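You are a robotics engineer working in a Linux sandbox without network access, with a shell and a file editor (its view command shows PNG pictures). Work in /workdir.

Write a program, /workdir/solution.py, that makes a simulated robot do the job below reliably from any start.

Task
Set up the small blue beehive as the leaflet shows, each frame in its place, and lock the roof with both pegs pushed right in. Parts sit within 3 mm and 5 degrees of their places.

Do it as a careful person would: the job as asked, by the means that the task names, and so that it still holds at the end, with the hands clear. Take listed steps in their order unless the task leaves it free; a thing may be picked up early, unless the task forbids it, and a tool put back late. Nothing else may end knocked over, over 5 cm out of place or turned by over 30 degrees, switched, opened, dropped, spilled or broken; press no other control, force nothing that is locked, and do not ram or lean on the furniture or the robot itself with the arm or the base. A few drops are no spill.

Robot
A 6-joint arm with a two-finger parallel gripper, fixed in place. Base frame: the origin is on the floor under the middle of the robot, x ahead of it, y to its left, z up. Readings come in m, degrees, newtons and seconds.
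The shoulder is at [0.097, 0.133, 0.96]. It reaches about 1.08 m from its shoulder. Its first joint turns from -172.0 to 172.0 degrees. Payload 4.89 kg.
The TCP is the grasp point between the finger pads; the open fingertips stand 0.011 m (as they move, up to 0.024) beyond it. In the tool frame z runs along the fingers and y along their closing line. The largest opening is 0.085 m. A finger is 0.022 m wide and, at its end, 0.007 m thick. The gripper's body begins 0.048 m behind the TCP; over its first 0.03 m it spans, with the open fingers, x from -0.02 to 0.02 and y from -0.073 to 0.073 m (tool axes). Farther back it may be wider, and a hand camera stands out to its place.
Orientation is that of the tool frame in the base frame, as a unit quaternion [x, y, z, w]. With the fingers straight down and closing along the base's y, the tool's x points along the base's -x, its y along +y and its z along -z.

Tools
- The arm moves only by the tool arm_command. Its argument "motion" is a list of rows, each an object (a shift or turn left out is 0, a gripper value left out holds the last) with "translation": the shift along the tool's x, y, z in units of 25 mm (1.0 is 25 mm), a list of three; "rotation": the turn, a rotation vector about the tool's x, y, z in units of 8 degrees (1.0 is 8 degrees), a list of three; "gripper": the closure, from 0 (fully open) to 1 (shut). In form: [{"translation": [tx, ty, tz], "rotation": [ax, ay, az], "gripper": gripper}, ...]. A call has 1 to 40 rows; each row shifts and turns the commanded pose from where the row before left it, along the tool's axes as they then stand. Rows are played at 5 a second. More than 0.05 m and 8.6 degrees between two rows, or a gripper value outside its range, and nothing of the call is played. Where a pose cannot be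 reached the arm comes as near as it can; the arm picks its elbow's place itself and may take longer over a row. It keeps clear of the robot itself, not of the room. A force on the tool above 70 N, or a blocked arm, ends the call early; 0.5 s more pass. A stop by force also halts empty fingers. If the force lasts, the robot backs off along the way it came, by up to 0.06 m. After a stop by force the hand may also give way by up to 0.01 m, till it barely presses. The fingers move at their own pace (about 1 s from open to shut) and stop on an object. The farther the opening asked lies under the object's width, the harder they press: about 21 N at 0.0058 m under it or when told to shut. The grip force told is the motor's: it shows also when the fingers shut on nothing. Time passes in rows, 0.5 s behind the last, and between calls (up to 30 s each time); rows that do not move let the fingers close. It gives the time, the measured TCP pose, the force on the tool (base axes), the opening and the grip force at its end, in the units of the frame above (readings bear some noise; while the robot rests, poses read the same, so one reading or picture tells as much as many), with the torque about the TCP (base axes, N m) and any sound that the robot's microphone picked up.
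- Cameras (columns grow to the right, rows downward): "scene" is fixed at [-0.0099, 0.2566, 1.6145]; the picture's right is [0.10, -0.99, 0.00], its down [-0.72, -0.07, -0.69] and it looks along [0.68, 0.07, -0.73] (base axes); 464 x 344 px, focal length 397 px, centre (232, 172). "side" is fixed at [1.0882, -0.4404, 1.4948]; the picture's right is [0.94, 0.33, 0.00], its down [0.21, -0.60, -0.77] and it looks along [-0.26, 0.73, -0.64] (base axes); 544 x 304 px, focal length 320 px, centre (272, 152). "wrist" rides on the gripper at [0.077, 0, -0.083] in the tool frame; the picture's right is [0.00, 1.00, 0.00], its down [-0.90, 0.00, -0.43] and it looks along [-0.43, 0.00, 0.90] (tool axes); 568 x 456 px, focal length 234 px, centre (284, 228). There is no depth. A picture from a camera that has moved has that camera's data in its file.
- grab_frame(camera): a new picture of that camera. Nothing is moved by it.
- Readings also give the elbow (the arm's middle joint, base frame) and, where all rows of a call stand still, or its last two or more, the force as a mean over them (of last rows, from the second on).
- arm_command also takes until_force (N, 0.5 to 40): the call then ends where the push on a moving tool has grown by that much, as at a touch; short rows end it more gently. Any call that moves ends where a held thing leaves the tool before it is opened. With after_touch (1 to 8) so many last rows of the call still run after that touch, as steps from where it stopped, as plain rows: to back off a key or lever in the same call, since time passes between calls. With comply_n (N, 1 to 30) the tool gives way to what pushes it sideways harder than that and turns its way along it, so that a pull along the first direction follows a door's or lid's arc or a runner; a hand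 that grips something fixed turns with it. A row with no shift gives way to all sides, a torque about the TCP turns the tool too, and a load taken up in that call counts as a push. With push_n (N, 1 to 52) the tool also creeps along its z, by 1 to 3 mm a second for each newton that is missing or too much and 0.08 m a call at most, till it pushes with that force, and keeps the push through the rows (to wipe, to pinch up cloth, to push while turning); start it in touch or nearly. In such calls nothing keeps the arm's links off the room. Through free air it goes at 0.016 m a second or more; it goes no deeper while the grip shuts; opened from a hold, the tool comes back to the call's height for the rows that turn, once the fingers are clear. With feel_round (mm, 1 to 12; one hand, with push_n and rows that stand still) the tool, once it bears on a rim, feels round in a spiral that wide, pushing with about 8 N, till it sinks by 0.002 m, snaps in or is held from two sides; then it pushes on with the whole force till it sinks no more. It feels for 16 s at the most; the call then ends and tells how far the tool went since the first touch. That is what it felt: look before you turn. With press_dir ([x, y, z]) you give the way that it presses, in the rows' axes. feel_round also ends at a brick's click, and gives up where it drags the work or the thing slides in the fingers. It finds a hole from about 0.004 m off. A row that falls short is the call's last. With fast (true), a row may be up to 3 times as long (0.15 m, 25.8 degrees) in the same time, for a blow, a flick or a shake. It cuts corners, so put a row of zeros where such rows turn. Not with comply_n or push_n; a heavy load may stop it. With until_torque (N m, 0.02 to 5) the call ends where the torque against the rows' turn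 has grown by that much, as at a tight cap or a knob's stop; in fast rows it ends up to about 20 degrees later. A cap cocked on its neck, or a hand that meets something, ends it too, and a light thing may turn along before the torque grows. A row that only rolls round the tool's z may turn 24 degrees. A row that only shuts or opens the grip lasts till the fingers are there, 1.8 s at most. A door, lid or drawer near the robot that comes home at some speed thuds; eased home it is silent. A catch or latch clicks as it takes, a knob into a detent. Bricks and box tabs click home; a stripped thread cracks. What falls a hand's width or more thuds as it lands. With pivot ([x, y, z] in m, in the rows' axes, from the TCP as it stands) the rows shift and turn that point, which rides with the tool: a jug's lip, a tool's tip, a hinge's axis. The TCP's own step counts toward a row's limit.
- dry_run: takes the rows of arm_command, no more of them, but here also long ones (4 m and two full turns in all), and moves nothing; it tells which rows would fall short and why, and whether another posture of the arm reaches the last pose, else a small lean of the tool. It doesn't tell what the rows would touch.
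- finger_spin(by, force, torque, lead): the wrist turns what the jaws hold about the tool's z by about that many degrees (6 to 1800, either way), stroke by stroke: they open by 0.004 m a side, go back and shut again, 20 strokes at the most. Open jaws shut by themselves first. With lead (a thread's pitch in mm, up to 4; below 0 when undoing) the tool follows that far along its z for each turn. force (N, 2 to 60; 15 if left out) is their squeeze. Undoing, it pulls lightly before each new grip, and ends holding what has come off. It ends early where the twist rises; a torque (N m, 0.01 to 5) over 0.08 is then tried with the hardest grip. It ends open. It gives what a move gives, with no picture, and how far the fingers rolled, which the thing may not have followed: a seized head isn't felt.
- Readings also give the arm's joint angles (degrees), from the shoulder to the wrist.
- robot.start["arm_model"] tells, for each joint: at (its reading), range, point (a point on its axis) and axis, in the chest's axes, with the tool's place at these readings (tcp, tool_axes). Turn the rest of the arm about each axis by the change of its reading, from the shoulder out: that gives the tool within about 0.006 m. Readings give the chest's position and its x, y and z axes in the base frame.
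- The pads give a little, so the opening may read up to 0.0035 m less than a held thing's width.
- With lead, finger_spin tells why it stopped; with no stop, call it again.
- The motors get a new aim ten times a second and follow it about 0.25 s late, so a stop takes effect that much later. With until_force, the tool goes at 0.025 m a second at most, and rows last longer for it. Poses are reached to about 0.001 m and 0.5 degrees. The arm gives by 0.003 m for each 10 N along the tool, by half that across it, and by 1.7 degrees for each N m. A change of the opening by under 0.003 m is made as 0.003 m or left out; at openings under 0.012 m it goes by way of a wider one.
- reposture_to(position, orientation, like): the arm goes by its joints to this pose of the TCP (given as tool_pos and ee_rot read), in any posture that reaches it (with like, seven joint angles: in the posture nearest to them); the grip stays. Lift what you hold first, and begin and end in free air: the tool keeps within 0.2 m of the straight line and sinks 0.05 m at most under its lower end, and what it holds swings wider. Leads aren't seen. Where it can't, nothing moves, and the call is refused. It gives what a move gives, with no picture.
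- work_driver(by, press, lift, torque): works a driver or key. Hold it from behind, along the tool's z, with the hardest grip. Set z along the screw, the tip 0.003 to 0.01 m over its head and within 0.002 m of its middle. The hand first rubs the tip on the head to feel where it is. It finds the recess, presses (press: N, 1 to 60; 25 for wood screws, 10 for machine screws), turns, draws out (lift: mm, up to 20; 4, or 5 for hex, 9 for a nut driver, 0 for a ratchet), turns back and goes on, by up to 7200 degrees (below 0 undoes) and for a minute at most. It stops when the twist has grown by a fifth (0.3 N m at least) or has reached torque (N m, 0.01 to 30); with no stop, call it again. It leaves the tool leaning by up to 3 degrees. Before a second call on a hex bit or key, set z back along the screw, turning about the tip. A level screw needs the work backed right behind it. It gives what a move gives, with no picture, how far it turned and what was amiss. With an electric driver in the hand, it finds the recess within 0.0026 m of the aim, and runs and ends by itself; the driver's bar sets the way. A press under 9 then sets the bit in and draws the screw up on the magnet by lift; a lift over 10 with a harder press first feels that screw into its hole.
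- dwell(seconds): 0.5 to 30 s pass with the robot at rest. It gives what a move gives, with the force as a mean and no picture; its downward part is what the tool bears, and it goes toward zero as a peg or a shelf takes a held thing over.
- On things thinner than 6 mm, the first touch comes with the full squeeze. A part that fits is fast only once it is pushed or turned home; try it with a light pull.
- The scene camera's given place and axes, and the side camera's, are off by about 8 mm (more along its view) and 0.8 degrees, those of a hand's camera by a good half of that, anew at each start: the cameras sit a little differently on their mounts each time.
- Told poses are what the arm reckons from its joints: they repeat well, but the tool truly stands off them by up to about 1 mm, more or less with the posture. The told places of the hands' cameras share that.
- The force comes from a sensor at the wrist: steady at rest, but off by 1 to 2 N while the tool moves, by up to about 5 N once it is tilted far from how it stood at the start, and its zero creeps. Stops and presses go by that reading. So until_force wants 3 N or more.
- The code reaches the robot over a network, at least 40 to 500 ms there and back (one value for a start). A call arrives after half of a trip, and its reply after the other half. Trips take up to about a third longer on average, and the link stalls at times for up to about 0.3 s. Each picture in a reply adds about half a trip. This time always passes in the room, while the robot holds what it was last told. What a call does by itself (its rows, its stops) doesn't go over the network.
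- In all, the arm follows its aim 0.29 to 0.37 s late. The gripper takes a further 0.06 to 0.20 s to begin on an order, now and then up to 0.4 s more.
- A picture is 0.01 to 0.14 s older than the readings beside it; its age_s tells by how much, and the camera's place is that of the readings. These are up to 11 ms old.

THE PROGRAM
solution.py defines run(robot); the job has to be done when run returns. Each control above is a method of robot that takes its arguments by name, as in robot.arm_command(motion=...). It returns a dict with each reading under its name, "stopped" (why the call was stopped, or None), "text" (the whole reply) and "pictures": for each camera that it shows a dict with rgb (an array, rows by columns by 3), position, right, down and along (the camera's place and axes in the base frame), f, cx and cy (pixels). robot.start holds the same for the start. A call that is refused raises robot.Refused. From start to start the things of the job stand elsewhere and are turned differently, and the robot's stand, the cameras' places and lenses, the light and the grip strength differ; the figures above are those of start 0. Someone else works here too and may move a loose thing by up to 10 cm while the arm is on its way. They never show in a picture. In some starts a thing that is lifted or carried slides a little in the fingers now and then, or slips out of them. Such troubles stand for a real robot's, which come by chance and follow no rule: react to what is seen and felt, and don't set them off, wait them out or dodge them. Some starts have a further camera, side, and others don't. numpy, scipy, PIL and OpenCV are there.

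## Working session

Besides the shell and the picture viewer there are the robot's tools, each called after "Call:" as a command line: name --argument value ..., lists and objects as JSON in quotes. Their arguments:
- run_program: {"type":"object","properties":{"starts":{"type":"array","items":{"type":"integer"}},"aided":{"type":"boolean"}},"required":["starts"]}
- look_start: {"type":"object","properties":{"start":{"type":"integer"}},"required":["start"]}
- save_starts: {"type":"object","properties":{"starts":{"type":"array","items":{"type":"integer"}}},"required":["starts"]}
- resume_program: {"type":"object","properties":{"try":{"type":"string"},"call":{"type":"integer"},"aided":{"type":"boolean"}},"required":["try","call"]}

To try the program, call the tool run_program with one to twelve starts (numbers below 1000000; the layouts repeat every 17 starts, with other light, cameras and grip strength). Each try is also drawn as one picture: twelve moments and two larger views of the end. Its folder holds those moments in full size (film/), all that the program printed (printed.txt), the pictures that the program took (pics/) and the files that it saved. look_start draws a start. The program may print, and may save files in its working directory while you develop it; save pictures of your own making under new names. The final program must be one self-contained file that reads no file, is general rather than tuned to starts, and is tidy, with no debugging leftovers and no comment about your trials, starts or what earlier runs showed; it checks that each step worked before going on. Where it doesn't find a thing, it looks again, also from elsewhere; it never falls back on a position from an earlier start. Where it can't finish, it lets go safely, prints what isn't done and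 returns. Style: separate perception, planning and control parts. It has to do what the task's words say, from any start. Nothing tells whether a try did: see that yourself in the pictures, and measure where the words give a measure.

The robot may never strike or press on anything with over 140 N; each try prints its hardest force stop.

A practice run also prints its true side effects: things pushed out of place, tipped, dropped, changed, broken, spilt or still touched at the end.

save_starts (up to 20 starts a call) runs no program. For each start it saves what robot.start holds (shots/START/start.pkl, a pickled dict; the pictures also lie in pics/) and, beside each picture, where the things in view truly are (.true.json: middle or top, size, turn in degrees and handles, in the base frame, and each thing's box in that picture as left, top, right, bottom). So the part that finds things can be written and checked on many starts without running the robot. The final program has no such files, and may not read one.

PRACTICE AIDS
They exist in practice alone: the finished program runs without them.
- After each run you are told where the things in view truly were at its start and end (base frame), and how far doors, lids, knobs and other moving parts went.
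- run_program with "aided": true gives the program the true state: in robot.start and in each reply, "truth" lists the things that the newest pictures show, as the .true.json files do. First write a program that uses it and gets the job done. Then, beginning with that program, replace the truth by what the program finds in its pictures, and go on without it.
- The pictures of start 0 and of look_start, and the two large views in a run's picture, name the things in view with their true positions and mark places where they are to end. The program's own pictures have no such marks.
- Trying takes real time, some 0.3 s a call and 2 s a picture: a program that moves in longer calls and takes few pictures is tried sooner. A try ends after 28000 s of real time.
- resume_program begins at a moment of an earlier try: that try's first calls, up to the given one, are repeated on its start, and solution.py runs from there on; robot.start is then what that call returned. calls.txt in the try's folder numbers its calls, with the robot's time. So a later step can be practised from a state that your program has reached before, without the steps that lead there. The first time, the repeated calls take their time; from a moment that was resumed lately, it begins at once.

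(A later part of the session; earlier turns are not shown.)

```bash
cd /workdir && cat src/c_vision.py src/d1_find.py
```

```text
# ======================================================================================
# Perception: pictures, and shapes fitted to their edges
# ======================================================================================

DIRECTIONS = 12


class View:
    """One picture with its camera. A hand camera's view also knows the tool's pose and opening."""

    def __init__(self, picture, tool=None, opening=None):
        self.rgb = np.ascontiguousarray(picture["rgb"][..., :3]).astype(np.uint8)
        self.height, self.width = self.rgb.shape[:2]
        self.focal = float(picture["f"])
        self.centre = np.array([picture["cx"], picture["cy"]], float) - 0.5
        self.told = self.camera = camera_pose(picture)
        self.tool, self.opening = tool, opening
        red, green, blue = np.moveaxis(self.rgb.astype(np.float32), 2, 0)
        channels = np.dstack([(red + green + blue) / 3, 1.1 * (red - green), 0.9 * ((red + green) / 2 - blue)])
        self.signal = cv2.GaussianBlur(channels, (0, 0), 0.7)
        self.edge_maps = {}

    @property
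    def eye(self):
        return self.camera[:3, 3]

    def project(self, points):
        """Pixels of points in the base frame, and whether each lies inside the picture."""
        local = apply(inverse(self.camera), points)
        pixels = self.centre + self.focal * local[..., :2] / np.maximum(local[..., 2:], 1e-3)
        inside = ((local[..., 2] > 0.01) & (pixels >= 3).all(-1)
                  & (pixels[..., 0] <= self.width - 4) & (pixels[..., 1] <= self.height - 4))
        return pixels, inside

    def rays(self, pixels):
        flat = (np.asarray(pixels, float) - self.centre) / self.focal
        return unit(np.concatenate([flat, np.ones_like(flat[..., :1])], -1) @ self.camera[:3, :3].T)

    def on_level(self, pixels, height):
        """Where the rays through these pixels meet a level plane."""
        rays = self.rays(pixels)
        return self.eye + rays * ((height - self.eye[2]) / np.minimum(rays[..., 2:], -1e-3))

    def open_sight(self):
        """A picture that is 1 where the room shows, and 0 at its own border and where the hand is in the way."""
        mask = np.zeros((self.height, self.width), np.uint8)
        mask[3:-3, 3:-3] = 1
        for solid in hand_solids(round(self.opening / MM)) if self.tool is not None else ():
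            cv2.fillConvexPoly(mask, cv2.convexHull(np.rint(self.project(apply(self.tool, solid.corners))[0])
                                                    .astype(np.int32)), 0)
        return cv2.erode(mask, np.ones((7, 7), np.uint8)).astype(np.float32)

    @property
    def colours(self):
        return Colours(cv2.blur(self.rgb, (3, 3)), self.open_sight > 0)

    def sees(self, points, bodies=()):
        """Which points are in the picture, with neither the hand nor one of the bodies before them."""
        seen = self.project(points)[1]
        if self.tool is not None:
            seen[seen] = ~hidden(self.eye, points[seen], [(hand_solids(round(self.opening / MM)), self.tool)], 1 * MM)
        seen[seen] = ~hidden(self.eye, points[seen], bodies)
        return seen

    def edge_map(self, slack):
        if slack not in self.edge_maps:
            self.edge_maps[slack] = edge_layers(edge_field(self.signal), slack)
        return self.edge_maps[slack]


def edge_field(signal):
    """The edges in a picture as complex numbers: the size tells how clear one is, the angle is twice its normal's.

    Only thin, well aligned edges count, so that wood grain and soft shadows do not.
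    """
    fine = signal - cv2.GaussianBlur(signal, (0, 0), 3.0)
    dx, dy = cv2.Sobel(fine, -1, 1, 0, scale=0.25), cv2.Sobel(fine, -1, 0, 1, scale=0.25)
    real, imaginary = (cv2.GaussianBlur(cv2.transform(part, np.ones((1, 3))), (0, 0), 1.0)
                       for part in (dx * dx - dy * dy, 2 * dx * dy))
    energy = np.hypot(real, imaginary)
    floor = 2.0 * np.sqrt(np.median(energy[::3, ::3])) + 0.02 * cv2.blur(signal[..., 0], (5, 5)) + 0.5
    return (real + 1j * imaginary) / (energy + floor ** 2)


def edge_layers(field, slack):
    """For each of a fan of directions, how clear an edge of that direction runs within some pixels of each pixel."""
    clear = np.abs(field) + 1e-6
    disc = cv2.getStructuringElement(cv2.MORPH_ELLIPSE, (2 * slack + 1, 2 * slack + 1))
    layers = []
    for angle in np.arange(DIRECTIONS) * 2 * np.pi / DIRECTIONS:
        aligned = 0.5 + (field.real * float(np.cos(angle)) + field.imag * float(np.sin(angle))) / (2 * clear)
        layer = (255 * clear * np.square(np.square(aligned))).astype(np.uint8)
        layers.append(cv2.GaussianBlur(cv2.dilate(layer, disc), (0, 0), 0.5 + 0.5 * slack) if slack else layer)
    return np.stack(layers)


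def layer_of(normals):
    return np.rint(np.arctan2(normals[:, 1], normals[:, 0]) * DIRECTIONS / np.pi).astype(int) % DIRECTIONS


def sample(image, pixels):
    """The image's values at these pixels, interpolated."""
    flat = np.asarray(pixels, np.float32).reshape(-1, 2)
    padded = np.zeros((-(-max(len(flat), 1) // 512) * 512, 2), np.float32)
    padded[:len(flat)] = flat
    values = cv2.remap(image, padded.reshape(-1, 512, 2), None, cv2.INTER_LINEAR, borderMode=cv2.BORDER_REPLICATE)
    return values.reshape(len(padded), -1)[:len(flat)].reshape(np.shape(pixels)[:-1] + image.shape[2:])


def edge_points(view, shape, at, bodies=()):
    """The shape's edge points that the view shows: their numbers, pixels and normals in the picture."""
    index = np.flatnonzero(shape.facing(apply(inverse(at), view.eye)))
    index = index[view.sees(apply(at, shape.points[index]), [(shape.solids, at), *bodies])]
    pixels = view.project(apply(at, shape.points[index]))[0]
    ahead = view.project(apply(at, shape.points[index] + 0.2 * MM * shape.tangents[index]))[0]
    along = unit(ahead - pixels)
    return index, pixels, np.column_stack([-along[:, 1], along[:, 0]])


def crowded(pixels, normals, edges):
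    """Points that have another edge running so close beside them that the two would blur into one."""
    out = np.zeros(len(pixels), bool)
    if len(pixels) > 1:
        i, j = cKDTree(pixels).query_pairs(4.0, output_type="ndarray").T
        apart = np.abs(np.einsum("ij,ij->i", pixels[i] - pixels[j], normals[i]))
        close = ((edges[i] != edges[j]) & (np.abs(np.einsum("ij,ij->i", normals[i], normals[j])) > 0.95)
                 & (apart > 0.6) & (apart < 2.5))
        out[i[close]] = out[j[close]] = True
    return out


def nearest_edges(view, pixels, normals, edges, reach):
    """For each point, how far along its normal the picture's edge lies, and how clear that edge is (0 to 1)."""
    steps = np.arange(-np.ceil(reach) - 1.5, np.ceil(reach) + 1.75, 0.5)
    along = np.column_stack([normals[:, 1], -normals[:, 0]])
    line = pixels[:, None] + steps[None, :, None] * normals[:, None]
    profile = sum(sample(view.signal, line + side * along[:, None]) for side in (-1.0, 0.0, 1.0)) / 3
    slope = profile[:, 4:] - profile[:, :-4]
    pooled, count = slope.copy(), np.ones(len(pixels))
    joined = (edges[1:] == edges[:-1]) & (np.linalg.norm(np.diff(pixels, axis=0), axis=1) < 12)
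    pooled[1:][joined] += slope[:-1][joined]
    pooled[:-1][joined] += slope[1:][joined]
    count[1:] += joined
    count[:-1] += joined
    strength = np.linalg.norm(pooled, axis=2) / count[:, None]
    before, here, after = strength[:, :-2], strength[:, 1:-1], strength[:, 2:]
    offsets = steps[3:-3] + 0.25 * (before - after) / np.minimum(before - 2 * here + after, -1e-6)
    floor = 4.0 + 0.04 * profile[:, :, 0].mean(1, keepdims=True)
    clear = here ** 2 / (here ** 2 + floor ** 2)
    peaks = (here >= before) & (here > after)
    merit = np.where(peaks, clear * np.sqrt(here) * np.exp(-0.5 * (offsets / (0.7 * reach)) ** 2), 0.0)
    best = (np.arange(len(pixels)), merit.argmax(1))
    found = merit[best] > 0
    return np.where(found, offsets[best], 0.0), np.where(found, clear[best], 0.0)


def motion_terms(view, points, normals):
    """How the points (base frame) move along their normals in the picture, per metre of shift in the base frame."""
    local = apply(inverse(view.camera), points)
    scale = view.focal / local[:, 2:]
    inward = -np.einsum("ij,ij->i", normals, local[:, :2])[:, None] / local[:, 2:]
    return scale * np.hstack([normals, inward]) @ view.camera[:3, :3].T


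def twist_terms(frame, points, terms):
    """The same for a twist of the points in the given frame's own axes."""
    local_terms = terms @ frame[:3, :3]
    return np.hstack([local_terms, np.cross(apply(inverse(frame), points), local_terms)])


def freedom(shifts, turns):
    """How far a pose may be off along (mm) and about (degrees) its own three axes."""
    return np.concatenate([MM * np.broadcast_to(shifts, 3), np.radians(np.broadcast_to(turns, 3))]) + 1e-7


STANDING = freedom((30, 30, 0.4), (0.1, 0.1, 20))
MOUNT_FREEDOM = freedom(5, 0.6)
POSTURE_FREEDOM = freedom(0.3, 0.04)


class Fit:
    """A fitted pose. Support is the share of the edge points in view that found their edge."""

    def __init__(self, at, support, count, spread):
        self.at, self.support, self.count, self.spread = at, support, count, spread
        self.evidence = (support - 0.5) * count

    def good(self, support=0.5, count=20):
        return bool(self.support >= support and self.count >= count)


def fit(shape, views, at, free=STANDING, reaches=(4, 3, 2, 1.5, 1.5), bodies=(), frame=None, mount=None):
    """Moves the shape until its edges lie on those in the views.

    `free` tells how far it may move in the axes of `frame` (if not given, a level frame at its middle).
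    If `mount` is given, a correction of the hand camera's told place, that is fitted too, and both are returned.
    """
    frame = pose(apply(at, shape.middle)) if frame is None else frame
    in_frame, moved = inverse(frame) @ at, np.eye(4)
    size = 6 if mount is None else 12 + 6 * len(views)
    spreads = free if mount is None else np.concatenate([free, MOUNT_FREEDOM] + [POSTURE_FREEDOM] * len(views))
    postures = np.zeros((len(views), 6))
    result = Fit(at, 0.0, 0, free)
    for reach in reaches:
        rows, misses, weights = [], [], []
        for k, view in enumerate(views):
            if mount is not None:
                view.camera = view.told @ mount @ twist(postures[k])
            index, pixels, normals = edge_points(view, shape, at, bodies)
            if len(index) < 3:
                continue
            edges = shape.edges[index]
            miss, clear = nearest_edges(view, pixels, normals, edges, reach)
            points = apply(at, shape.points[index])
            terms = motion_terms(view, points, normals)
            row = np.zeros((len(index), size))
            row[:, :6] = twist_terms(frame @ moved, points, terms)
            if mount is not None:
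                row[:, 6:12] = row[:, 12 + 6 * k:18 + 6 * k] = -twist_terms(view.camera, points, terms)
            rows.append(row)
            misses.append(miss)
            weights.append(np.column_stack([clear, np.where(crowded(pixels, normals, edges), 0.2, 1.0)
                                            / np.sqrt(np.bincount(edges)[edges])]))
        if not rows:
            break
        rows, misses, (clear, share) = np.vstack(rows), np.concatenate(misses), np.vstack(weights).T
        state = untwist(moved)
        if mount is not None:
            state = np.concatenate([state, untwist(mount), postures.ravel()])
        step, left = np.zeros(size), misses
        for scale in np.geomspace(reach, max(0.3 * reach, 0.45), 4):
            weight = clear * share / (1 + (left / scale) ** 2) ** 2 / 0.4 ** 2
            normal = rows.T @ (rows * weight[:, None]) + np.diag(spreads ** -2.0)
            step = np.linalg.solve(normal, rows.T @ (weight * misses) - state / spreads ** 2)
            left = misses - rows @ step
        moved = moved @ twist(step[:6])
        at = frame @ moved @ in_frame
        if mount is not None:
            mount = mount @ twist(step[6:12])
            postures += step[12:].reshape(-1, 6)
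        result = Fit(at, float(np.mean((clear > 0.4) & (np.abs(left) < 1.0))), len(left),
                     np.sqrt(np.diag(np.linalg.inv(normal))[:6]))
    if mount is None:
        return result
    for view in views:
        view.camera = view.told @ mount
    return result, mount


def check(shape, views, at, bodies=()):
    """How well the views bear out a pose as it is."""
    return fit(shape, views, at, freedom(0.3, 0.1), (2,), bodies)


def edge_scores(shape, views, at, offsets, slack, bodies=(), most=160):
    """How well the shape's edges, as seen at one pose, match the views when moved to each of many poses near it."""
    total, count = np.zeros(len(offsets)), 0
    for view in views:
        index, _, normals = edge_points(view, shape, at, bodies)
        if len(index) < 8:
            continue
        keep = np.linspace(0, len(index) - 1, min(most, len(index))).astype(int)
        layer = layer_of(normals[keep])
        moved = inverse(view.camera) @ at @ offsets
        local = np.einsum("kij,nj->kni", moved[:, :3, :3], shape.points[index[keep]]) + moved[:, None, :3, 3]
        pixels = np.rint(view.centre + view.focal * local[..., :2] / np.maximum(local[..., 2:], 1e-3)).astype(int)
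        values = view.edge_map(slack)[layer, np.clip(pixels[..., 1], 0, view.height - 1),
                                      np.clip(pixels[..., 0], 0, view.width - 1)]
        total += values.mean(1) * len(index) / 255
        count += len(index)
    return total / max(count, 1)


def offset_grid(xs=(0,), ys=(0,), zs=(0,), turns=(0,), axis=Z):
    """All poses made of these shifts (mm) and turns (degrees) about one axis."""
    shifts = MM * np.array(list(itertools.product(xs, ys, zs)), float)
    grid = np.repeat(np.array([turn(axis, angle) for angle in turns]), len(shifts), 0)
    grid[:, :3, 3] = np.tile(shifts, (len(turns), 1))
    return grid


def span(limit, step):
    return step * np.arange(-int(limit / step), int(limit / step) + 1)


def best_fit(shape, views, at, frame, grid, slack, free, bodies=(), tries=3):
    """Tries the shape at each move of a grid, given in a frame's axes, then fits the best matches and keeps the best."""
    in_frame = inverse(frame) @ at
    offsets = inverse(in_frame) @ grid @ in_frame
    scores = edge_scores(shape, views, at, offsets, slack, bodies)
    pixel = min(np.linalg.norm(view.eye - apply(at, shape.middle)) / view.focal for view in views)
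    marks = shape.points[::max(1, len(shape.points) // 12)]
    places = np.einsum("kij,nj->kni", offsets[:, :3, :3], marks) + offsets[:, None, :3, 3]
    fits = []
    while len(fits) < tries and scores.max() >= 0:
        best = scores.argmax()
        fits.append(fit(shape, views, at @ offsets[best], free, (slack + 2.5, 3, 2, 1.5, 1.5), bodies,
                        frame @ grid[best]))
        scores[np.linalg.norm(places - places[best], axis=2).max(1) < (2 * slack + 2) * pixel] = -1
    return max(fits, key=lambda found: found.support)


def settle(shape, views, at, shift_mm, turn_degrees, free=STANDING, bodies=(), tries=3):
    """Searches round the rough pose of a part that rests on something level, and fits it there."""
    frame = pose(apply(at, shape.middle))
    pixel = min(np.linalg.norm(view.eye - frame[:3, 3]) / view.focal for view in views) / MM
    step = max(1.5 * pixel, shift_mm / 10)
    radius = np.linalg.norm((apply(at, shape.points) - frame[:3, 3])[:, :2], axis=1).max() / MM
    turn_step = min(8.0, max(np.degrees(1.5 * step / radius), turn_degrees / 10))
    grid = offset_grid(span(shift_mm, step), span(shift_mm, step), turns=span(turn_degrees, turn_step))
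    return best_fit(shape, views, at, frame, grid, int(np.clip(round(0.5 * step / pixel), 1, 4)), free, bodies, tries)
# ======================================================================================
# Perception: finding parts
# ======================================================================================

def ramp(values, low, high):
    return np.clip((values - low) / (high - low), 0, 1)


class Colours:
    """How much each pixel of a picture looks like each of the kit's colours, from 0 to 1."""

    def __init__(self, rgb, valid):
        red, green, blue = np.moveaxis(rgb.astype(np.float32), -1, 0)
        total = red + green + blue + 30
        self.valid = valid
        self.redder, self.yellower = 100 * (red - green) / total, 100 * (green - blue) / total
        self.light = total / (np.percentile(total[valid], 65) if valid.any() else 1.0)

    def like(self, colour):
        redder, yellower, light = self.redder, self.yellower, self.light
        return self.valid * {
            "blue": lambda: ramp(redder + yellower, 0, -5),
            "red": lambda: ramp(redder - yellower, 10, 18) * ramp(redder, 20, 27),
            "green": lambda: ramp(redder, 0, -5) * ramp(yellower, 3, 8),
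            "yellow": lambda: ramp(yellower - redder, 1, 6) * ramp(yellower, 11, 15) * ramp(redder, -2, 3),
            "pink": lambda: ramp(redder, 4, 8) * ramp(yellower, 4, 1.5) * ramp(light, 0.5, 0.8),
            "grey": lambda: ramp(np.hypot(redder, yellower), 7, 4) * ramp(light, 0.4, 0.6),
            "wood": lambda: ramp(redder, 2, 5) * ramp(redder, 24, 18) * ramp(yellower, 3, 6) * ramp(light, 0.6, 0.85),
            "brown": lambda: ramp(redder, 2, 6) * ramp(redder, 28, 22) * ramp(light, 0.95, 0.7),
            "dark": lambda: ramp(light, 0.8, 0.5)}[colour]()


class Chart:
    """A level rectangle of the room, drawn from the views as seen from straight above."""

    def __init__(self, views, frame, size, cell):
        self.frame, self.cell = frame, cell
        self.counts = np.rint(np.asarray(size) / cell).astype(int)
        xs, ys = (cell * (np.arange(count) - count / 2) for count in self.counts)
        points = apply(frame, np.dstack([*np.meshgrid(xs, ys), np.zeros(self.counts[::-1])]))
        self.cover = np.zeros(self.counts[::-1], np.float32)
        rgb = np.zeros((*self.cover.shape, 3), np.float32)
        field = np.zeros(self.cover.shape, np.complex64)
        for view in views:
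            pixels = view.project(points)[0].astype(np.float32)
            steep = (view.eye[2] - frame[2, 3]) / np.linalg.norm(points - view.eye, axis=2)
            weight = (cv2.remap(view.open_sight, pixels, None, cv2.INTER_NEAREST) * np.maximum(steep, 0) ** 3
                      * (steep > 0.45)).astype(np.float32)
            if weight.any():
                left, top, width, height = cv2.boundingRect((weight > 0).astype(np.uint8))
                part = np.s_[top:top + height, left:left + width]
                signal, seen = (cv2.remap(image, pixels[part], None, cv2.INTER_LINEAR, borderMode=cv2.BORDER_REPLICATE)
                                for image in (view.signal, view.rgb))
                field[part] += weight[part] * edge_field(signal)
                rgb[part] += weight[part][..., None] * seen
                self.cover += weight
        self.colours = Colours(rgb / np.maximum(self.cover, 1e-3)[..., None], self.cover > 0)
        self.layers = edge_layers(field / np.maximum(self.cover, 1e-3), 1)

    def total(self, images, offsets):
        """The mean of the images, each moved back by its offset in the chart's plane."""
        cells = np.rint(offsets[:, :2] / self.cell).astype(int)
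        rows, columns = self.cover.shape
        total = np.zeros((rows, columns), np.uint16)
        for image, (x, y) in zip(images, cells):
            if abs(x) < columns and abs(y) < rows:
                total[max(-y, 0):rows - max(y, 0), max(-x, 0):columns - max(x, 0)] += \
                    image[max(y, 0):rows + min(y, 0), max(x, 0):columns + min(x, 0)]
        return total * np.float32(1 / 255 / len(cells))

    def matches(self, face, count):
        """The best places for a part's top face in the chart, each as a score and a pose of the part."""
        likeness = {colour: (255 * self.colours.like(colour)).astype(np.uint8) for colour in face.colours}
        step = min(12.0, np.degrees(2.5 * self.cell / face.radius))
        yaws = np.linspace(0, face.period, int(face.period / step) + 1, endpoint=False)
        best, best_yaw = np.zeros_like(self.cover), np.zeros_like(self.cover)
        for yaw in yaws:
            turned = turn(Z, yaw)
            score = np.sqrt(np.multiply(*(
                self.total([self.layers[k] for k in layer_of(apply(turned, normals))], apply(turned, points))
                for points, normals in face.sides)))
            for colour, points in face.colours.items():
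                score *= 0.15 + 0.85 * self.total([likeness[colour]] * len(points), apply(turned, points))
            best_yaw[score > best] = yaw
            np.maximum(best, score, out=best)
        found = []
        for _ in range(count):
            row, column = np.unravel_index(best.argmax(), best.shape)
            place = self.cell * (np.array([column, row]) - self.counts / 2)
            found.append((float(best[row, column]),
                          self.frame @ flat_pose(*place, 0, best_yaw[row, column]) @ face.to_part))
            cv2.circle(best, (int(column), int(row)), int(14 * MM / self.cell), 0, -1)
        return found


class Face:
    """The top face by which a resting part is found: points on its outline, and points that have known colours.

    `rest` is the part's pose over the ground, `centre` the middle of the face (mm, in the part's frame), and the
    outline repeats after a turn by `period`. Edges along and across count apart, so that stripes do not match.
    """

    def __init__(self, shape, rest, centre, period, tags=None, **colours):
        middle = apply(rest, MM * np.array(centre, float))
        self.height, self.period = middle[2], period
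        self.to_part = pose(-middle) @ rest
        self.colours = {colour: MM * np.array([(x, y, 0) for x, y in spots]) for colour, spots in colours.items()}
        points = apply(self.to_part, shape.points)
        normals = np.cross(shape.tangents @ rest[:3, :3].T, Z)
        on_face = ((np.abs(points[:, 2]) < 4 * MM) & (np.linalg.norm(normals, axis=1) > 0.95)
                   & (shape.kinds == Shape.CONVEX) & np.isin(shape.point_tags, tags or shape.tags))
        self.radius = np.linalg.norm(points[on_face], axis=1).max()
        self.sides = []
        for across in (False, True):
            chosen = np.flatnonzero(on_face & ((np.abs(normals[:, 0]) > np.abs(normals[:, 1])) == across))
            chosen = chosen[np.linspace(0, len(chosen) - 1, min(len(chosen), 20)).astype(int)]
            self.sides.append((points[chosen] * (1, 1, 0), normals[chosen]))


def resting(shape, rotation):
    """The pose of a part that lies on the ground, turned this way."""
    return shift(z=-apply(rotation, shape.corners)[:, 2].min()) @ rotation


def lattice(xs, ys):
    return list(itertools.product(xs, ys))


HIVE, BOARD, RACK, HOLDER = hive_shape(), board_shape(), rack_shape(), holder_shape()
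SHAPES = {"roof": roof_shape(), "crown board": crown_shape(), "feeder": frame_shape("feeder"),
          "honey frame": frame_shape("honey"), "wax frame": frame_shape("wax"), "gate": gate_shape(),
          "queen cage": cage_shape(), "cork": cork_shape(), "peg": peg_shape()}
COUNTS = dict.fromkeys(SHAPES, 1) | {"honey frame": 2, "wax frame": 2, "peg": 2}
BODY_COLOURS = {"feeder": "green", "gate": "yellow", "queen cage": "pink", "roof": "grey", "peg": "brown"}


def top_faces(kind):
    """The faces that a part of this kind shows from above as it stands or lies."""
    shape, upright, racked = SHAPES[kind], np.eye(4), shift(z=97 * MM)
    face = functools.partial(Face, shape)
    if kind == "roof":
        return [face(upright, (0, 0, 118), 180, ["handle"], brown=lattice((-40, -20, 0, 20, 40), (0,)),
                     grey=lattice((-60, 0, 60), (-35, 35)))]
    if kind == "crown board":
        return [face(upright, (0, 0, 11), 360, dark=[(-18, -9), (-18, 9), (69, 0), (75, 0)])]
    if kind == "feeder":
        return [face(racked, (0, 0, 0), 180, green=lattice((-9, 9), (-50, 0, 50)))]
    if kind == "honey frame":
        return [face(racked, (0, 0, 0), 180, red=lattice((-3, 3), (-28, 0, 28)))]
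    if kind == "wax frame":
        return [face(racked, (0, 0, 0), 180, wood=lattice((-4, 4), (-52, -25, 0, 25, 52)))]
    if kind == "gate":
        return [face(upright, (0, 0, 52), 180, yellow=lattice((-18, -6, 6, 18), (0,)))]
    if kind == "queen cage":
        return [face(upright, (0, 0, 54), 180, pink=lattice((-4, 4), (-12, 0, 12))),
                face(resting(shape, turn(Y, 86)), (-5, 0, 27), 180, pink=lattice((-23, 0, 23), (-12, 12)))]
    if kind == "cork":
        return [face(upright, (0, 0, 23), 1, ["head"], wood=lattice((-6, 6), (-6, 6)))]
    return [face(shift(z=8 * MM), (0, -12, 8), 180, ["head"], brown=lattice((-4, 4), (-8, 0, 8)))]


def tumbled_faces(kind):
    """Further faces of the small parts, whose edges are too short or round to find them by once they have tumbled."""
    shape = SHAPES[kind]
    if kind == "cork":
        return [Face(shape, resting(shape, turn(X, 180)), (0, 0, 0), 1, ["stub"], wood=lattice((-4, 4), (-4, 4))),
                Face(cork_section(), resting(shape, turn(X, 90)), (0, 0, 14), 360, wood=lattice((-5, 0, 5), (-5, 0, 8)))]
    if kind == "peg":
        return [Face(shape, resting(shape, turn(X, 90)), (0, 0, 0), 90, ["head"], brown=lattice((-6, 6), (-6, 6)))]
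    return []


def nearest_views(views, point, count):
    """The views that show a point best."""
    showing = [view for view in views if view.sees(point[None])[0]]
    return sorted(showing, key=lambda view: np.linalg.norm(view.eye - point))[:count]


def overlaps(shape, at, bodies, depth=1.5 * MM):
    """Whether a part at this pose would stand inside one of the bodies."""
    cores = [solid.middle for solid in shape.solids]
    return (np.mean(room_at(apply(at, shape.surface), bodies) < -depth) > 0.03
            or room_at(apply(at, cores), bodies).min() < -depth - 1.5 * MM)


def borne(point, bodies):
    """Whether something lies right under a point."""
    return room_at([point - 3 * MM * Z], bodies)[0] < 0


def find(shape, faces, views, area, size, levels, bodies, count):
    """Poses of up to `count` parts that rest on one of the levels of an area with one of these faces up."""
    matches = []
    for face, level in itertools.product(faces, levels):
        chart = Chart(views, area @ shift(z=level + face.height), size, 1.5 * MM)
        for score, at in chart.matches(face, count + 4):
            top = at @ inverse(face.to_part)
            if score > 0.26 and borne(top[:3, 3] - face.height * Z, bodies) and not overlaps(shape, at, bodies):
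                matches.append((score, top, face))
    fits = []
    for score, top, face in sorted(matches, key=lambda match: -match[0])[:count + 3]:
        near = nearest_views(views, top[:3, 3], 4)
        for angle in (0, 180)[:2 if face.period == 180 else 1] if near else ():
            found = settle(shape, near, top @ turn(Z, angle) @ face.to_part, 3, 6, bodies=bodies, tries=1)
            if found.good(max(0.45, 0.85 - score), 50):
                fits.append((score + found.support * found.count / (found.count + 30), found.at))
    poses = []
    for _, at in sorted(fits, key=lambda pair: -pair[0]):
        if len(poses) < count and not overlaps(shape, at, bodies + [(shape.solids, other) for other in poses]):
            poses.append(at)
    return poses
```

```bash
cd /workdir && cat src/d2_fallen.py src/d3_hive.py src/d4_scene.py
```

```text
# ======================================================================================
# Perception: parts that have fallen and may lie in any way
# ======================================================================================

ANYHOW = freedom(10, 10)
QUARTER_TURNS = [pose(rotation=matrix) for matrix in Rotation.create_group("O").as_matrix()]


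def along_edges(ends, count):
    """Evenly spread points on each of many straight edges, given by their ends."""
    shares = ((np.arange(count) + 0.5) / count)[:, None]
    return ends[:, None, 0] * (1 - shares) + ends[:, None, 1] * shares


def off_edges(points, ends):
    """How far each of the points is from each of the straight edges."""
    runs = ends[:, 1] - ends[:, 0]
    offsets = points[:, None] - ends[:, 0]
    shares = np.clip(np.sum(offsets * runs, -1) / np.sum(runs * runs, -1), 0, 1)
    return np.linalg.norm(offsets - shares[..., None] * runs, axis=-1)


def picture_edges(view, colour):
    """The straight edges in a picture that border on a colour, each as the rays through its two ends."""
    detector, found = cv2.createLineSegmentDetector(), [np.zeros((0, 1, 4))]
    grey, red_green, yellow_blue = np.moveaxis(view.signal, 2, 0)
    for image in (90 * np.log1p(grey / 16), 128 + 200 * red_green / (grey + 30), 60 + 150 * yellow_blue / (grey + 30)):
        lines = detector.detect(np.clip(image, 0, 255).astype(np.uint8))[0]
        found += [] if lines is None else [lines]
    ends = np.vstack(found).reshape(-1, 2, 2)
    wanted = view.open_sight
    if colour:
        wanted = cv2.dilate(cv2.blur(view.colours.like(colour).astype(np.float32), (3, 3)), np.ones((5, 5), np.uint8))
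    keep = (np.linalg.norm(ends[:, 0] - ends[:, 1], axis=1) > 8) & (sample(wanted, along_edges(ends, 5)).mean(1) > 0.35)
    return view.rays(ends[keep])


def edge_evidence(view, ends):
    """How clearly a view shows each of these edges in space, from 0 to 1."""
    pixels, inside = view.project(along_edges(ends, 7))
    run = pixels[:, -1] - pixels[:, 0]
    columns, rows = np.moveaxis(np.rint(pixels).astype(int) * inside[..., None], 2, 0)
    return (view.edge_map(0)[layer_of(run[:, ::-1] * (-1, 1))[:, None], rows, columns] * inside).mean(1) / 255


def crossings(view, rays, other, other_rays):
    """Where in space the edges of one view would be if they were edges of another view: their numbers and ends."""
    normals = unit(np.cross(other_rays[:, 0], other_rays[:, 1]))
    depths = (normals @ (other.eye - view.eye))[:, None] / (np.einsum("iek,jk->ije", rays, normals) + 1e-12)
    steep = np.abs(unit(np.cross(rays[:, 0], rays[:, 1])) @ normals.T) < 0.985
    i, j = np.nonzero(steep & ((depths > 0.06) & (depths < 0.6)).all(2))
    ends = view.eye + depths[i, j][..., None] * rays[i]
    run = other_rays[j, 1] - other_rays[j, 0]
    one, two = (np.sort(np.einsum("iek,ik->ie", sight, run)) for sight in (unit(ends - other.eye), other_rays[j]))
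    shared = np.minimum(one[:, 1], two[:, 1]) - np.maximum(one[:, 0], two[:, 0])
    keep = shared > 0.45 * np.maximum(one[:, 1] - one[:, 0], two[:, 1] - two[:, 0])
    return i[keep], ends[keep]


def space_edges(views, colour, middle, reach, bodies):
    """Straight edges in space round a point that belong to none of the known bodies, the clearest first."""
    rays, found = [picture_edges(view, colour) for view in views], []
    for view, own in zip(views, rays):
        others = [(other, theirs) for other, theirs in zip(views, rays) if other is not view]
        numbers, ends = map(np.concatenate, zip(*(crossings(view, own, *other) for other in others)))
        scores = sum(np.square(edge_evidence(other, ends)) for other, _ in others)
        free = room_at(along_edges(ends, 3).reshape(-1, 3), bodies).reshape(-1, 3)
        known = np.abs(free).max(1) < 2 * MM
        scores *= np.where(known, 1.5, free.min(1) > -2 * MM)
        order = np.argsort(-scores)
        best = order[np.unique(numbers[order], return_index=True)[1]]
        best = best[(scores[best] > 0.5) & ~known[best] & (np.linalg.norm(ends[best, 0] - middle, axis=1) < reach)]
        found += zip(scores[best] * np.linalg.norm(ends[best, 0] - ends[best, 1], axis=1) ** 0.3, ends[best])
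    edges = np.zeros((0, 2, 3))
    for _, ends in sorted(found, key=lambda pair: -pair[0]):
        if len(edges) < 200 and (off_edges(ends, edges).max(0) > 2.5 * MM).all():
            edges = np.vstack([edges, [ends]])
    return edges


def corner_frames(edges, slack):
    """For each two edges that are square to each other, in both orders: the frame that they span and their ends in it.

    Its x runs along the first edge, its y along the second, and its z leads from the one to the other.
    """
    runs = unit(edges[:, 1] - edges[:, 0])
    i, j = np.nonzero(np.abs(runs @ runs.T) < slack)
    z = unit(np.cross(runs[i], runs[j]))
    axes = np.stack([runs[i], np.cross(z, runs[i]), z], -1)
    first, second = ((edges[k] - edges[i, :1]) @ axes for k in (i, j))
    across = second[:, :, 0].mean(1)[:, None]
    frames = np.tile(np.eye(4), (len(i), 1, 1))
    frames[:, :3, :3], frames[:, :3, 3] = axes, edges[i, 0] + across * runs[i]
    return frames, np.column_stack([first[:, :, 0] - across, second[:, :, 1], second[:, :, 2].mean(1)]), i < j


def corner_poses(shape, edges):
    """All poses that lay two of the shape's straight edges on two of these edges in space."""
    own_frames, own_ends, _ = corner_frames(np.vstack([shape.straight, shape.straight[:, ::-1]]), 0.01)
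    to_part = np.linalg.inv(own_frames)
    frames, ends, once = corner_frames(edges, 0.13)
    poses = [np.zeros((0, 4, 4))]
    for frame, seen in zip(frames[once], ends[once]):
        over = ((own_ends - seen) * (1, -1, 1, -1, 0)).max(1)
        poses.append(frame @ to_part[(over < 4 * MM) & (np.abs(own_ends[:, 4] - seen[4]) < 2 * MM)])
    return np.vstack(poses)


def rough_scores(shape, views, poses):
    """How well each of very many poses matches the edges in the views, without regard to what hides what."""
    index = np.flatnonzero(shape.kinds == Shape.CONVEX)
    index = index[np.linspace(0, len(index) - 1, 90).astype(int)]
    points, tangents = shape.points[index].T, shape.tangents[index].T
    scores = np.zeros(len(poses))
    for view, first in itertools.product(views, range(0, len(poses), 2000)):
        moved = inverse(view.camera) @ poses[first:first + 2000]
        axes = moved[:, :3, :3]
        local, run = axes @ points + moved[:, :3, 3:], axes @ tangents
        facing = np.minimum(*(np.sum(local * (axes @ side[index].T), 1) for side in (shape.normals, shape.others))) < 0
        flat = local[:, :2] / np.maximum(local[:, 2:], 1e-3)
        run = run[:, :2] - flat * run[:, 2:]
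        layers = layer_of(np.column_stack([-run[:, 1].ravel(), run[:, 0].ravel()])).reshape(facing.shape)
        columns, rows = (np.clip(np.rint(view.centre[k] + view.focal * flat[:, k]), 0, size - 1).astype(int)
                         for k, size in enumerate((view.width, view.height)))
        scores[first:first + 2000] += np.sum(facing * (view.edge_map(1)[layers, rows, columns] / 255 - 0.2), 1)
    return scores


def guess_poses(kind, views, middle, reach, bodies, count=14):
    """Rough poses of a part that lies anyhow round a point, from the straight edges that the views agree on."""
    shape = SHAPES[kind]
    poses = corner_poses(shape, space_edges(views, BODY_COLOURS.get(kind), middle, reach, bodies))
    marks = np.vstack([solid.middle + 0.8 * (solid.corners[:8] - solid.middle) for solid in shape.solids])
    points = np.einsum("kij,nj->kni", poses[:, :3, :3], marks) + poses[:, None, :3, 3]
    free = room_at(points.reshape(-1, 3), bodies).reshape(points.shape[:2]).min(1) > -3 * MM
    poses, points = poses[free], points[free]
    scores, best = rough_scores(shape, views, poses), []
    while len(best) < count and np.isfinite(scores).any():
        best.append(poses[scores.argmax()])
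        scores[np.linalg.norm(np.sort(points, 1) - np.sort(points[scores.argmax()], 0), axis=2).max(1) < 5 * MM] = -np.inf
    return best


def likeliest(shape, views, guesses, bodies):
    """The best fit of a part that lies anyhow: from these guesses, or turned so that it fills the same room."""
    def best_of(poses):
        fits = [fit(shape, views, at, ANYHOW, (5, 4, 3, 2, 1.5, 1.5), bodies) for at in poses]
        return max((found for found in fits if not overlaps(shape, found.at, bodies, 3 * MM)),
                   key=lambda found: found.evidence, default=Fit(np.eye(4), 0.0, 0, ANYHOW))

    found, size = best_of(guesses), np.ptp(shape.corners, axis=0)
    alike = [pose(shape.middle) @ turned @ pose(-shape.middle) for turned in QUARTER_TURNS
             if np.abs(np.abs(turned[:3, :3] @ size) - size).max() < 6 * MM]
    other = best_of([found.at @ turned for turned in alike]) if found.count else found
    return other if other.evidence > found.evidence + 5 else found


def frame_kind(views, at, bodies):
    """Tells a honey frame from a wax frame, by the red mark on its top and by the colour of its comb."""
    top = apply(at, MM * np.array([(x, y, 0.5) for x, y in lattice((-3, 3), span(28, 7))]))
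    comb = apply(at, MM * np.array(list(itertools.product((-9.5, 9.5), (-20, 0, 20), (-35, -45, -55)))))
    votes = 0.0
    for view, (points, colour, sign) in itertools.product(views, ((top, "red", 1), (comb, "yellow", -1))):
        seen = points[view.sees(points, [(SHAPES["wax frame"].solids, at), *bodies])]
        votes += sign * np.sum(sample(view.colours.like(colour).astype(np.float32), view.project(seen)[0]) - 0.3)
    return "honey frame" if votes > 0 else "wax frame"
# ======================================================================================
# Perception: the hive, and the hand camera's true place
# ======================================================================================

HIVE_BOX, HIVE_FRONT = HIVE.only("rim", "inside", "corner"), HIVE.only("guide", "hole")
RIM = Face(HIVE, np.eye(4), (0, 0, 116), 180, ["rim", "inside"],
           blue=lattice((-96, 96), (-50, 0, 50)) + lattice((-60, 0, 60), (-64, 64)))
LEVEL = freedom(30, (0.02, 0.02, 10))


def spot_hive(view, ceiling):
    """Rough poses of the hive in a picture of the room, best first: blue patches whose top fits the rim."""
    mask = (view.colours.like("blue") > 0.8).astype(np.uint8)
    mask = cv2.morphologyEx(mask, cv2.MORPH_CLOSE, np.ones((5, 5), np.uint8))
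    _, _, stats, middles = cv2.connectedComponentsWithStats(mask)
    areas = stats[:, cv2.CC_STAT_AREA]
    found = []
    for patch in 1 + np.argsort(-areas[1:])[:6]:
        matches = []
        for height in np.arange(ceiling - 0.4, ceiling, 0.025):
            point = view.on_level(middles[patch], height)
            size = np.sqrt(areas[patch]) * np.linalg.norm(point - view.eye) / view.focal
            if 0.08 < size < 0.3 and np.hypot(*point[:2]) < 1.15:
                matches += Chart([view], pose(point), (0.42, 0.42), 3 * MM).matches(RIM, 1)
        found += sorted(matches, key=lambda match: -match[0])[:1]
    return [at for score, at in sorted(found, key=lambda match: -match[0]) if score > 0.27]


def sight_hive(view, rough):
    """The pose of the hive's box from one view from above, turned as the rough pose is."""
    matches = []
    for rise in span(0.09, 0.01):
        matches += Chart([view], rough @ shift(z=RIM.height + rise), (0.44, 0.38), 2 * MM).matches(RIM, 1)
    fits = [fit(HIVE_BOX, [view], at @ turn(Z, 0 if at[:3, 0] @ rough[:3, 0] > 0 else 180), LEVEL, (6, 5, 4, 3, 2, 1.5))
            for _, at in sorted(matches, key=lambda match: -match[0])[:3]]
    return max(fits, key=lambda found: found.support)


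def face_entrance(views, at):
    """The hive's pose or its half turn, whichever has the entrance where the views show it."""
    return max((at, at @ turn(Z, 180)), key=lambda turned: check(HIVE_FRONT, views, turned).evidence)


def calibrate(views, at):
    """Finds the hive's pose and the hand camera's true place together, from views taken all round the hive."""
    marks = MM * rectangle(102, 67, 116)
    search = offset_grid(span(12, 1.5), span(12, 1.5), span(12, 3), span(1, 1))
    state, sightings = np.zeros(12), []

    def misses(values):
        apart = [apply(told @ twist(values[:6]) @ seen, marks) - apply(at @ twist(values[6:]), marks)
                 for told, seen in sightings]
        return np.concatenate([np.ravel(apart) / MM, values / np.concatenate([MOUNT_FREEDOM, LEVEL])])

    for view in views:
        view.camera, expected = view.told @ twist(state[:6]), at @ twist(state[6:])
        best = search[edge_scores(HIVE_BOX, [view], expected, search, 1).argmax()]
        found = fit(HIVE_BOX, [view], expected @ best, freedom(5, 1), (4, 3, 2, 1.5, 1.5))
        if found.good(0.6):
            sightings.append((view.told, inverse(view.camera) @ found.at))
            state = least_squares(misses, state, loss="soft_l1", x_scale=0.01).x
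    found, mount = fit(HIVE_BOX, views, at @ twist(state[6:]), LEVEL, (3, 3, 2), mount=twist(state[:6]))
    return fit(HIVE, views, face_entrance(views, found.at), LEVEL, (2, 1.5, 1.5), mount=mount)
# ======================================================================================
# Perception: what stands where
# ======================================================================================

STEADY = freedom((1.2, 1.2, 0.35), (0.05, 0.05, 1.2))
SEATED = freedom(0.6, 0.6)
RESTING = freedom((30, 30, 0.8), (0.1, 0.1, 20))
TILTED = freedom((30, 30, 6), (5, 5, 20))
FIRM = freedom((0.25, 0.15, 0.25), (0.1, 0.25, 0.15))
SLIDES = [(0.92, 0, freedom((0.4, 0.2, 4), (0.3, 1, 0.4)), offset_grid(zs=span(9, 1.5) + 6)),
          (0.8, 0, freedom((0.4, 0.2, 4), (0.3, 4, 0.4)),
           offset_grid(zs=span(12, 1.5) + 3, turns=span(20, 2.5), axis=Y)),
          (0.7, 80, freedom((3, 0.4, 6), (1.5, 8, 2)),
           offset_grid(span(12, 1.5), zs=span(12, 1.5) + 3, turns=span(20, 2.5), axis=Y))]
TWISTS = [(0.8, 0, freedom((1, 0.4, 4), (1, 3, 10)), offset_grid(zs=span(6, 1.5) + 3, turns=span(30, 1)))]
WEDGES = [(0.85, 0, freedom((1, 1.5, 3), (5, 2, 5)), offset_grid(zs=span(3, 1.5), turns=span(14, 1), axis=axis))
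          for axis in (X, Z)]
GROUNDS = MM * np.array([0, -12])
LEDGES = MM * np.array([12, 22, 122])
TABLE = [box((-900, 900), (-500, 900), (-100, -12))]
LEAFLET = [box((-900, 900), (255, 900), (-12, 275))]
ROOF_FRONT = SHAPES["roof"].only("front")
ROOF_PLACE = shift(z=75 * MM)


class Thing:
    """A part of the kit, or a stand. While it sits in another thing or in the hand, it moves with that."""

    def __init__(self, kind, shape, at):
        self.kind, self.shape = kind, shape
        self.base, self.local = None, at

    @property
    def at(self):
        return self.local if self.base is None else self.base.at @ self.local

    @at.setter
    def at(self, at):
        self.local = at if self.base is None else inverse(self.base.at) @ at

    @property
    def middle(self):
        return apply(self.at, self.shape.middle)

    def attach(self, base):
        at, self.base = self.at, base
        self.at = at


def levelled(at):
    return flat_pose(*at[:3, 3], yaw_of(at))


class Scene:
    """What is known to stand on the table. `bench` is the frame of the hive as it was first found."""

    def __init__(self):
        self.hive, self.bench, self.things = None, None, []

    def begin(self, hive):
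        self.hive = Thing("hive", HIVE, hive)
        self.bench = hive
        self.things = [self.hive]

    def bodies(self, *without):
        return [(TABLE, self.bench), (LEAFLET, self.bench)] + [
            (thing.shape.solids, thing.at) for thing in self.things if thing not in without]

    def occluders(self, *without):
        return self.bodies(*without)[2:]

    def blanket(self, height):
        """A body that covers the whole table up to a height, for ways that must clear things not yet seen."""
        return [box((-900, 900), (-500, 900), (-100, height / MM))], self.bench

    def parts(self, kind):
        return [thing for thing in self.things if thing.kind == kind]

    def loose(self):
        return [thing for thing in self.things if thing.kind in SHAPES and thing.base is None]

    def missing(self):
        return [kind for kind, count in COUNTS.items() if len(self.parts(kind)) < count]

    def site(self, step):
        """The pose of the thing that takes a step's part. A peg goes through the roof and the hive: for it, the
        pose is shifted sideways so that the place lies between their two holes."""
        at = self.parts(step.site)[0].at
        if step.site != "roof":
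            return at
        hole = step.place[:3, 3]
        return at @ shift(x=(apply(inverse(at) @ self.hive.at @ ROOF_PLACE, hole) - hole)[0] / 2)

    def add_board(self, views):
        found = settle(BOARD, views, self.bench @ shift(y=-55 * MM), 40, 4, bodies=self.occluders())
        self.things.append(Thing("board", BOARD, found.at))

    def find(self, kind, faces, views, middle, size, levels):
        area = self.bench @ shift(*apply(inverse(self.bench), middle)[:2])
        return find(SHAPES[kind], faces, views, area, size, levels, self.bodies()[:1] + self.occluders(),
                    COUNTS[kind] - len(self.parts(kind)))

    def add_parts(self, views):
        """Takes stock of the parts as they are laid out."""
        for kind in self.missing():
            poses = self.find(kind, top_faces(kind), views, apply(self.bench, (0.02, -0.04, 0)), (1.2, 0.6), GROUNDS)
            self.things += [Thing(kind, SHAPES[kind], at) for at in poses]
        self.add_stands(views)

    def stray(self, kind, views, middle):
        """A missing part that these views of a point seem to show, however it may lie; or None."""
        small, shape = tumbled_faces(kind), SHAPES[kind]
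        level = self.find(kind, top_faces(kind) + small, views, middle, (0.44, 0.44),
                          [*GROUNDS, *LEDGES] if small else GROUNDS)
        guesses = [] if small else guess_poses(kind, views, middle, 0.25, self.bodies())
        best = likeliest(shape, views, level + guesses, self.occluders())
        if best.good(0.6, 100):
            level = [at for at in level if apart(shape, at, best.at) < 4 * MM] or [best.at]
        if level and (not kind.endswith("frame") or frame_kind(views, level[0], self.occluders()) == kind):
            return Thing(kind, shape, level[0])
        return None

    def add_stands(self, views):
        """Adds the stands that the feeder and the gate come in."""
        for frame in self.parts("feeder")[:0 if self.parts("rack") else 1]:
            self.add_stand("rack", RACK, views, [frame.at @ shift(x * MM, 0, -97 * MM) for x in span(92, 46)])
        for gate in self.parts("gate")[:0 if self.parts("holder") else 1]:
            self.add_stand("holder", HOLDER, views, [gate.at, gate.at @ turn(Z, 180)])

    def add_stand(self, kind, shape, views, guesses):
        near = nearest_views(views, guesses[0][:3, 3] + 0.05 * Z, 4) or views
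        found = max((settle(shape, near, at, 4, 2, bodies=self.occluders(), tries=1) for at in guesses),
                    key=lambda found: found.support)
        self.things.append(Thing(kind, shape, found.at))

    def gone(self, thing, view):
        """Whether the view shows clearly that a thing is no longer where it was."""
        found = fit(thing.shape, [view], thing.at, STEADY, (4, 3, 2), self.occluders(thing))
        return (found.count >= max(50, len(thing.shape.points) / 6) and found.support < 0.3
                and unit(view.eye - thing.middle)[2] > 0.6)

    def track(self, thing, views):
        """Fits a resting thing near where it was last seen. Tells whether it is there; None if it is out of sight."""
        bodies = self.occluders(thing)
        at = levelled(thing.at) if thing is self.hive else thing.at
        found = fit(thing.shape, views, at, STEADY, bodies=bodies)
        if found.count < (120 if thing is self.hive else 25):
            return None
        if found.support < 0.72:
            moved = settle(thing.shape, views, at, 8, 8, RESTING, bodies)
            found = moved if moved.good(found.support + 0.1, 40) else found
        if found.support < 0.65 and thing is not self.hive and thing.shape.radius > 40 * MM:
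            tilted = fit(thing.shape, views, found.at, TILTED, (6, 5, 4, 3, 2, 1.5, 1.5), bodies)
            found = tilted if tilted.good(found.support + 0.15, 40) else found
        if found.good(0.5):
            thing.at = found.at
        return found.good(0.5)

    def refit(self, thing, views):
        """Fits a loose part anew, however it may lie. Tells whether it is there."""
        bodies = self.occluders(thing)
        steady = fit(thing.shape, views, thing.at, STEADY, bodies=bodies)
        free = likeliest(thing.shape, views, [thing.at], bodies)
        turned = free.count and gap(free.at, thing.at)[1] > 45 and free.evidence > steady.evidence
        found = free if turned or free.good(steady.support + 0.08, 50) else steady
        there = found.good(0.55 if found.at[2, 2] > 0.999 else 0.67, 40)
        if there:
            thing.at = found.at
        return there

    def track_placed(self, thing, views, guesses):
        """Fits a part that may not have gone all the way in. Tells whether it is there; None if it is out of sight."""
        bodies = self.occluders(thing)
        found = fit(thing.shape, views, guesses[0], SEATED, bodies=bodies)
        if found.count < 20:
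            return None
        if found.support < 0.9:
            other = max((fit(thing.shape, views, guess, TILTED, (8, 6, 5, 4, 3, 2, 1.5, 1.5), bodies)
                         for guess in guesses), key=lambda other: other.support)
            found = other if other.support > found.support + 0.12 else found
        if found.good(0.55):
            thing.at = found.at
        return found.good(0.55)

    def track_held(self, thing, view, gripped, wedged, bumped):
        """Fits the part in the hand, given its pose there so far. Gives that pose, or a new one if it has slid.

        Left to itself, a part only sinks between the pads: any other shift has to show very clearly.
        """
        side = view.tool[:3, 1]
        ahead = unit(np.cross(side, -Z))
        pads = pose(apply(view.tool, (0, 0, fingertip(view.opening) - 6 * MM)),
                    np.column_stack([ahead, side, np.cross(ahead, side)]))
        at, bodies = view.tool @ gripped, self.occluders(thing)
        firm = found = fit(thing.shape, [view], at, FIRM, bodies=bodies, frame=pads)
        shifts = [*(WEDGES if wedged else ()), *SLIDES, *(TWISTS if thing.kind == "crown board" else ())]
        for enough, least, free, grid in shifts:
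            if found.support < enough and firm.count >= least:
                slid = best_fit(thing.shape, [view], at, pads, grid, 2, free, bodies)
                sunk = apply(at - slid.at, thing.shape.middle)[2] > 1 * MM and gap(at, slid.at)[1] < 3
                needed = max(found.support + 0.1, 0 if sunk or wedged or bumped else firm.support + 0.33)
                found = slid if slid.good(needed) and apart(thing.shape, found.at, slid.at) > 1.3 * MM else found
        if not found.good(0.5):
            return gripped
        thing.at = found.at
        return gripped if found is firm else thing.local
```

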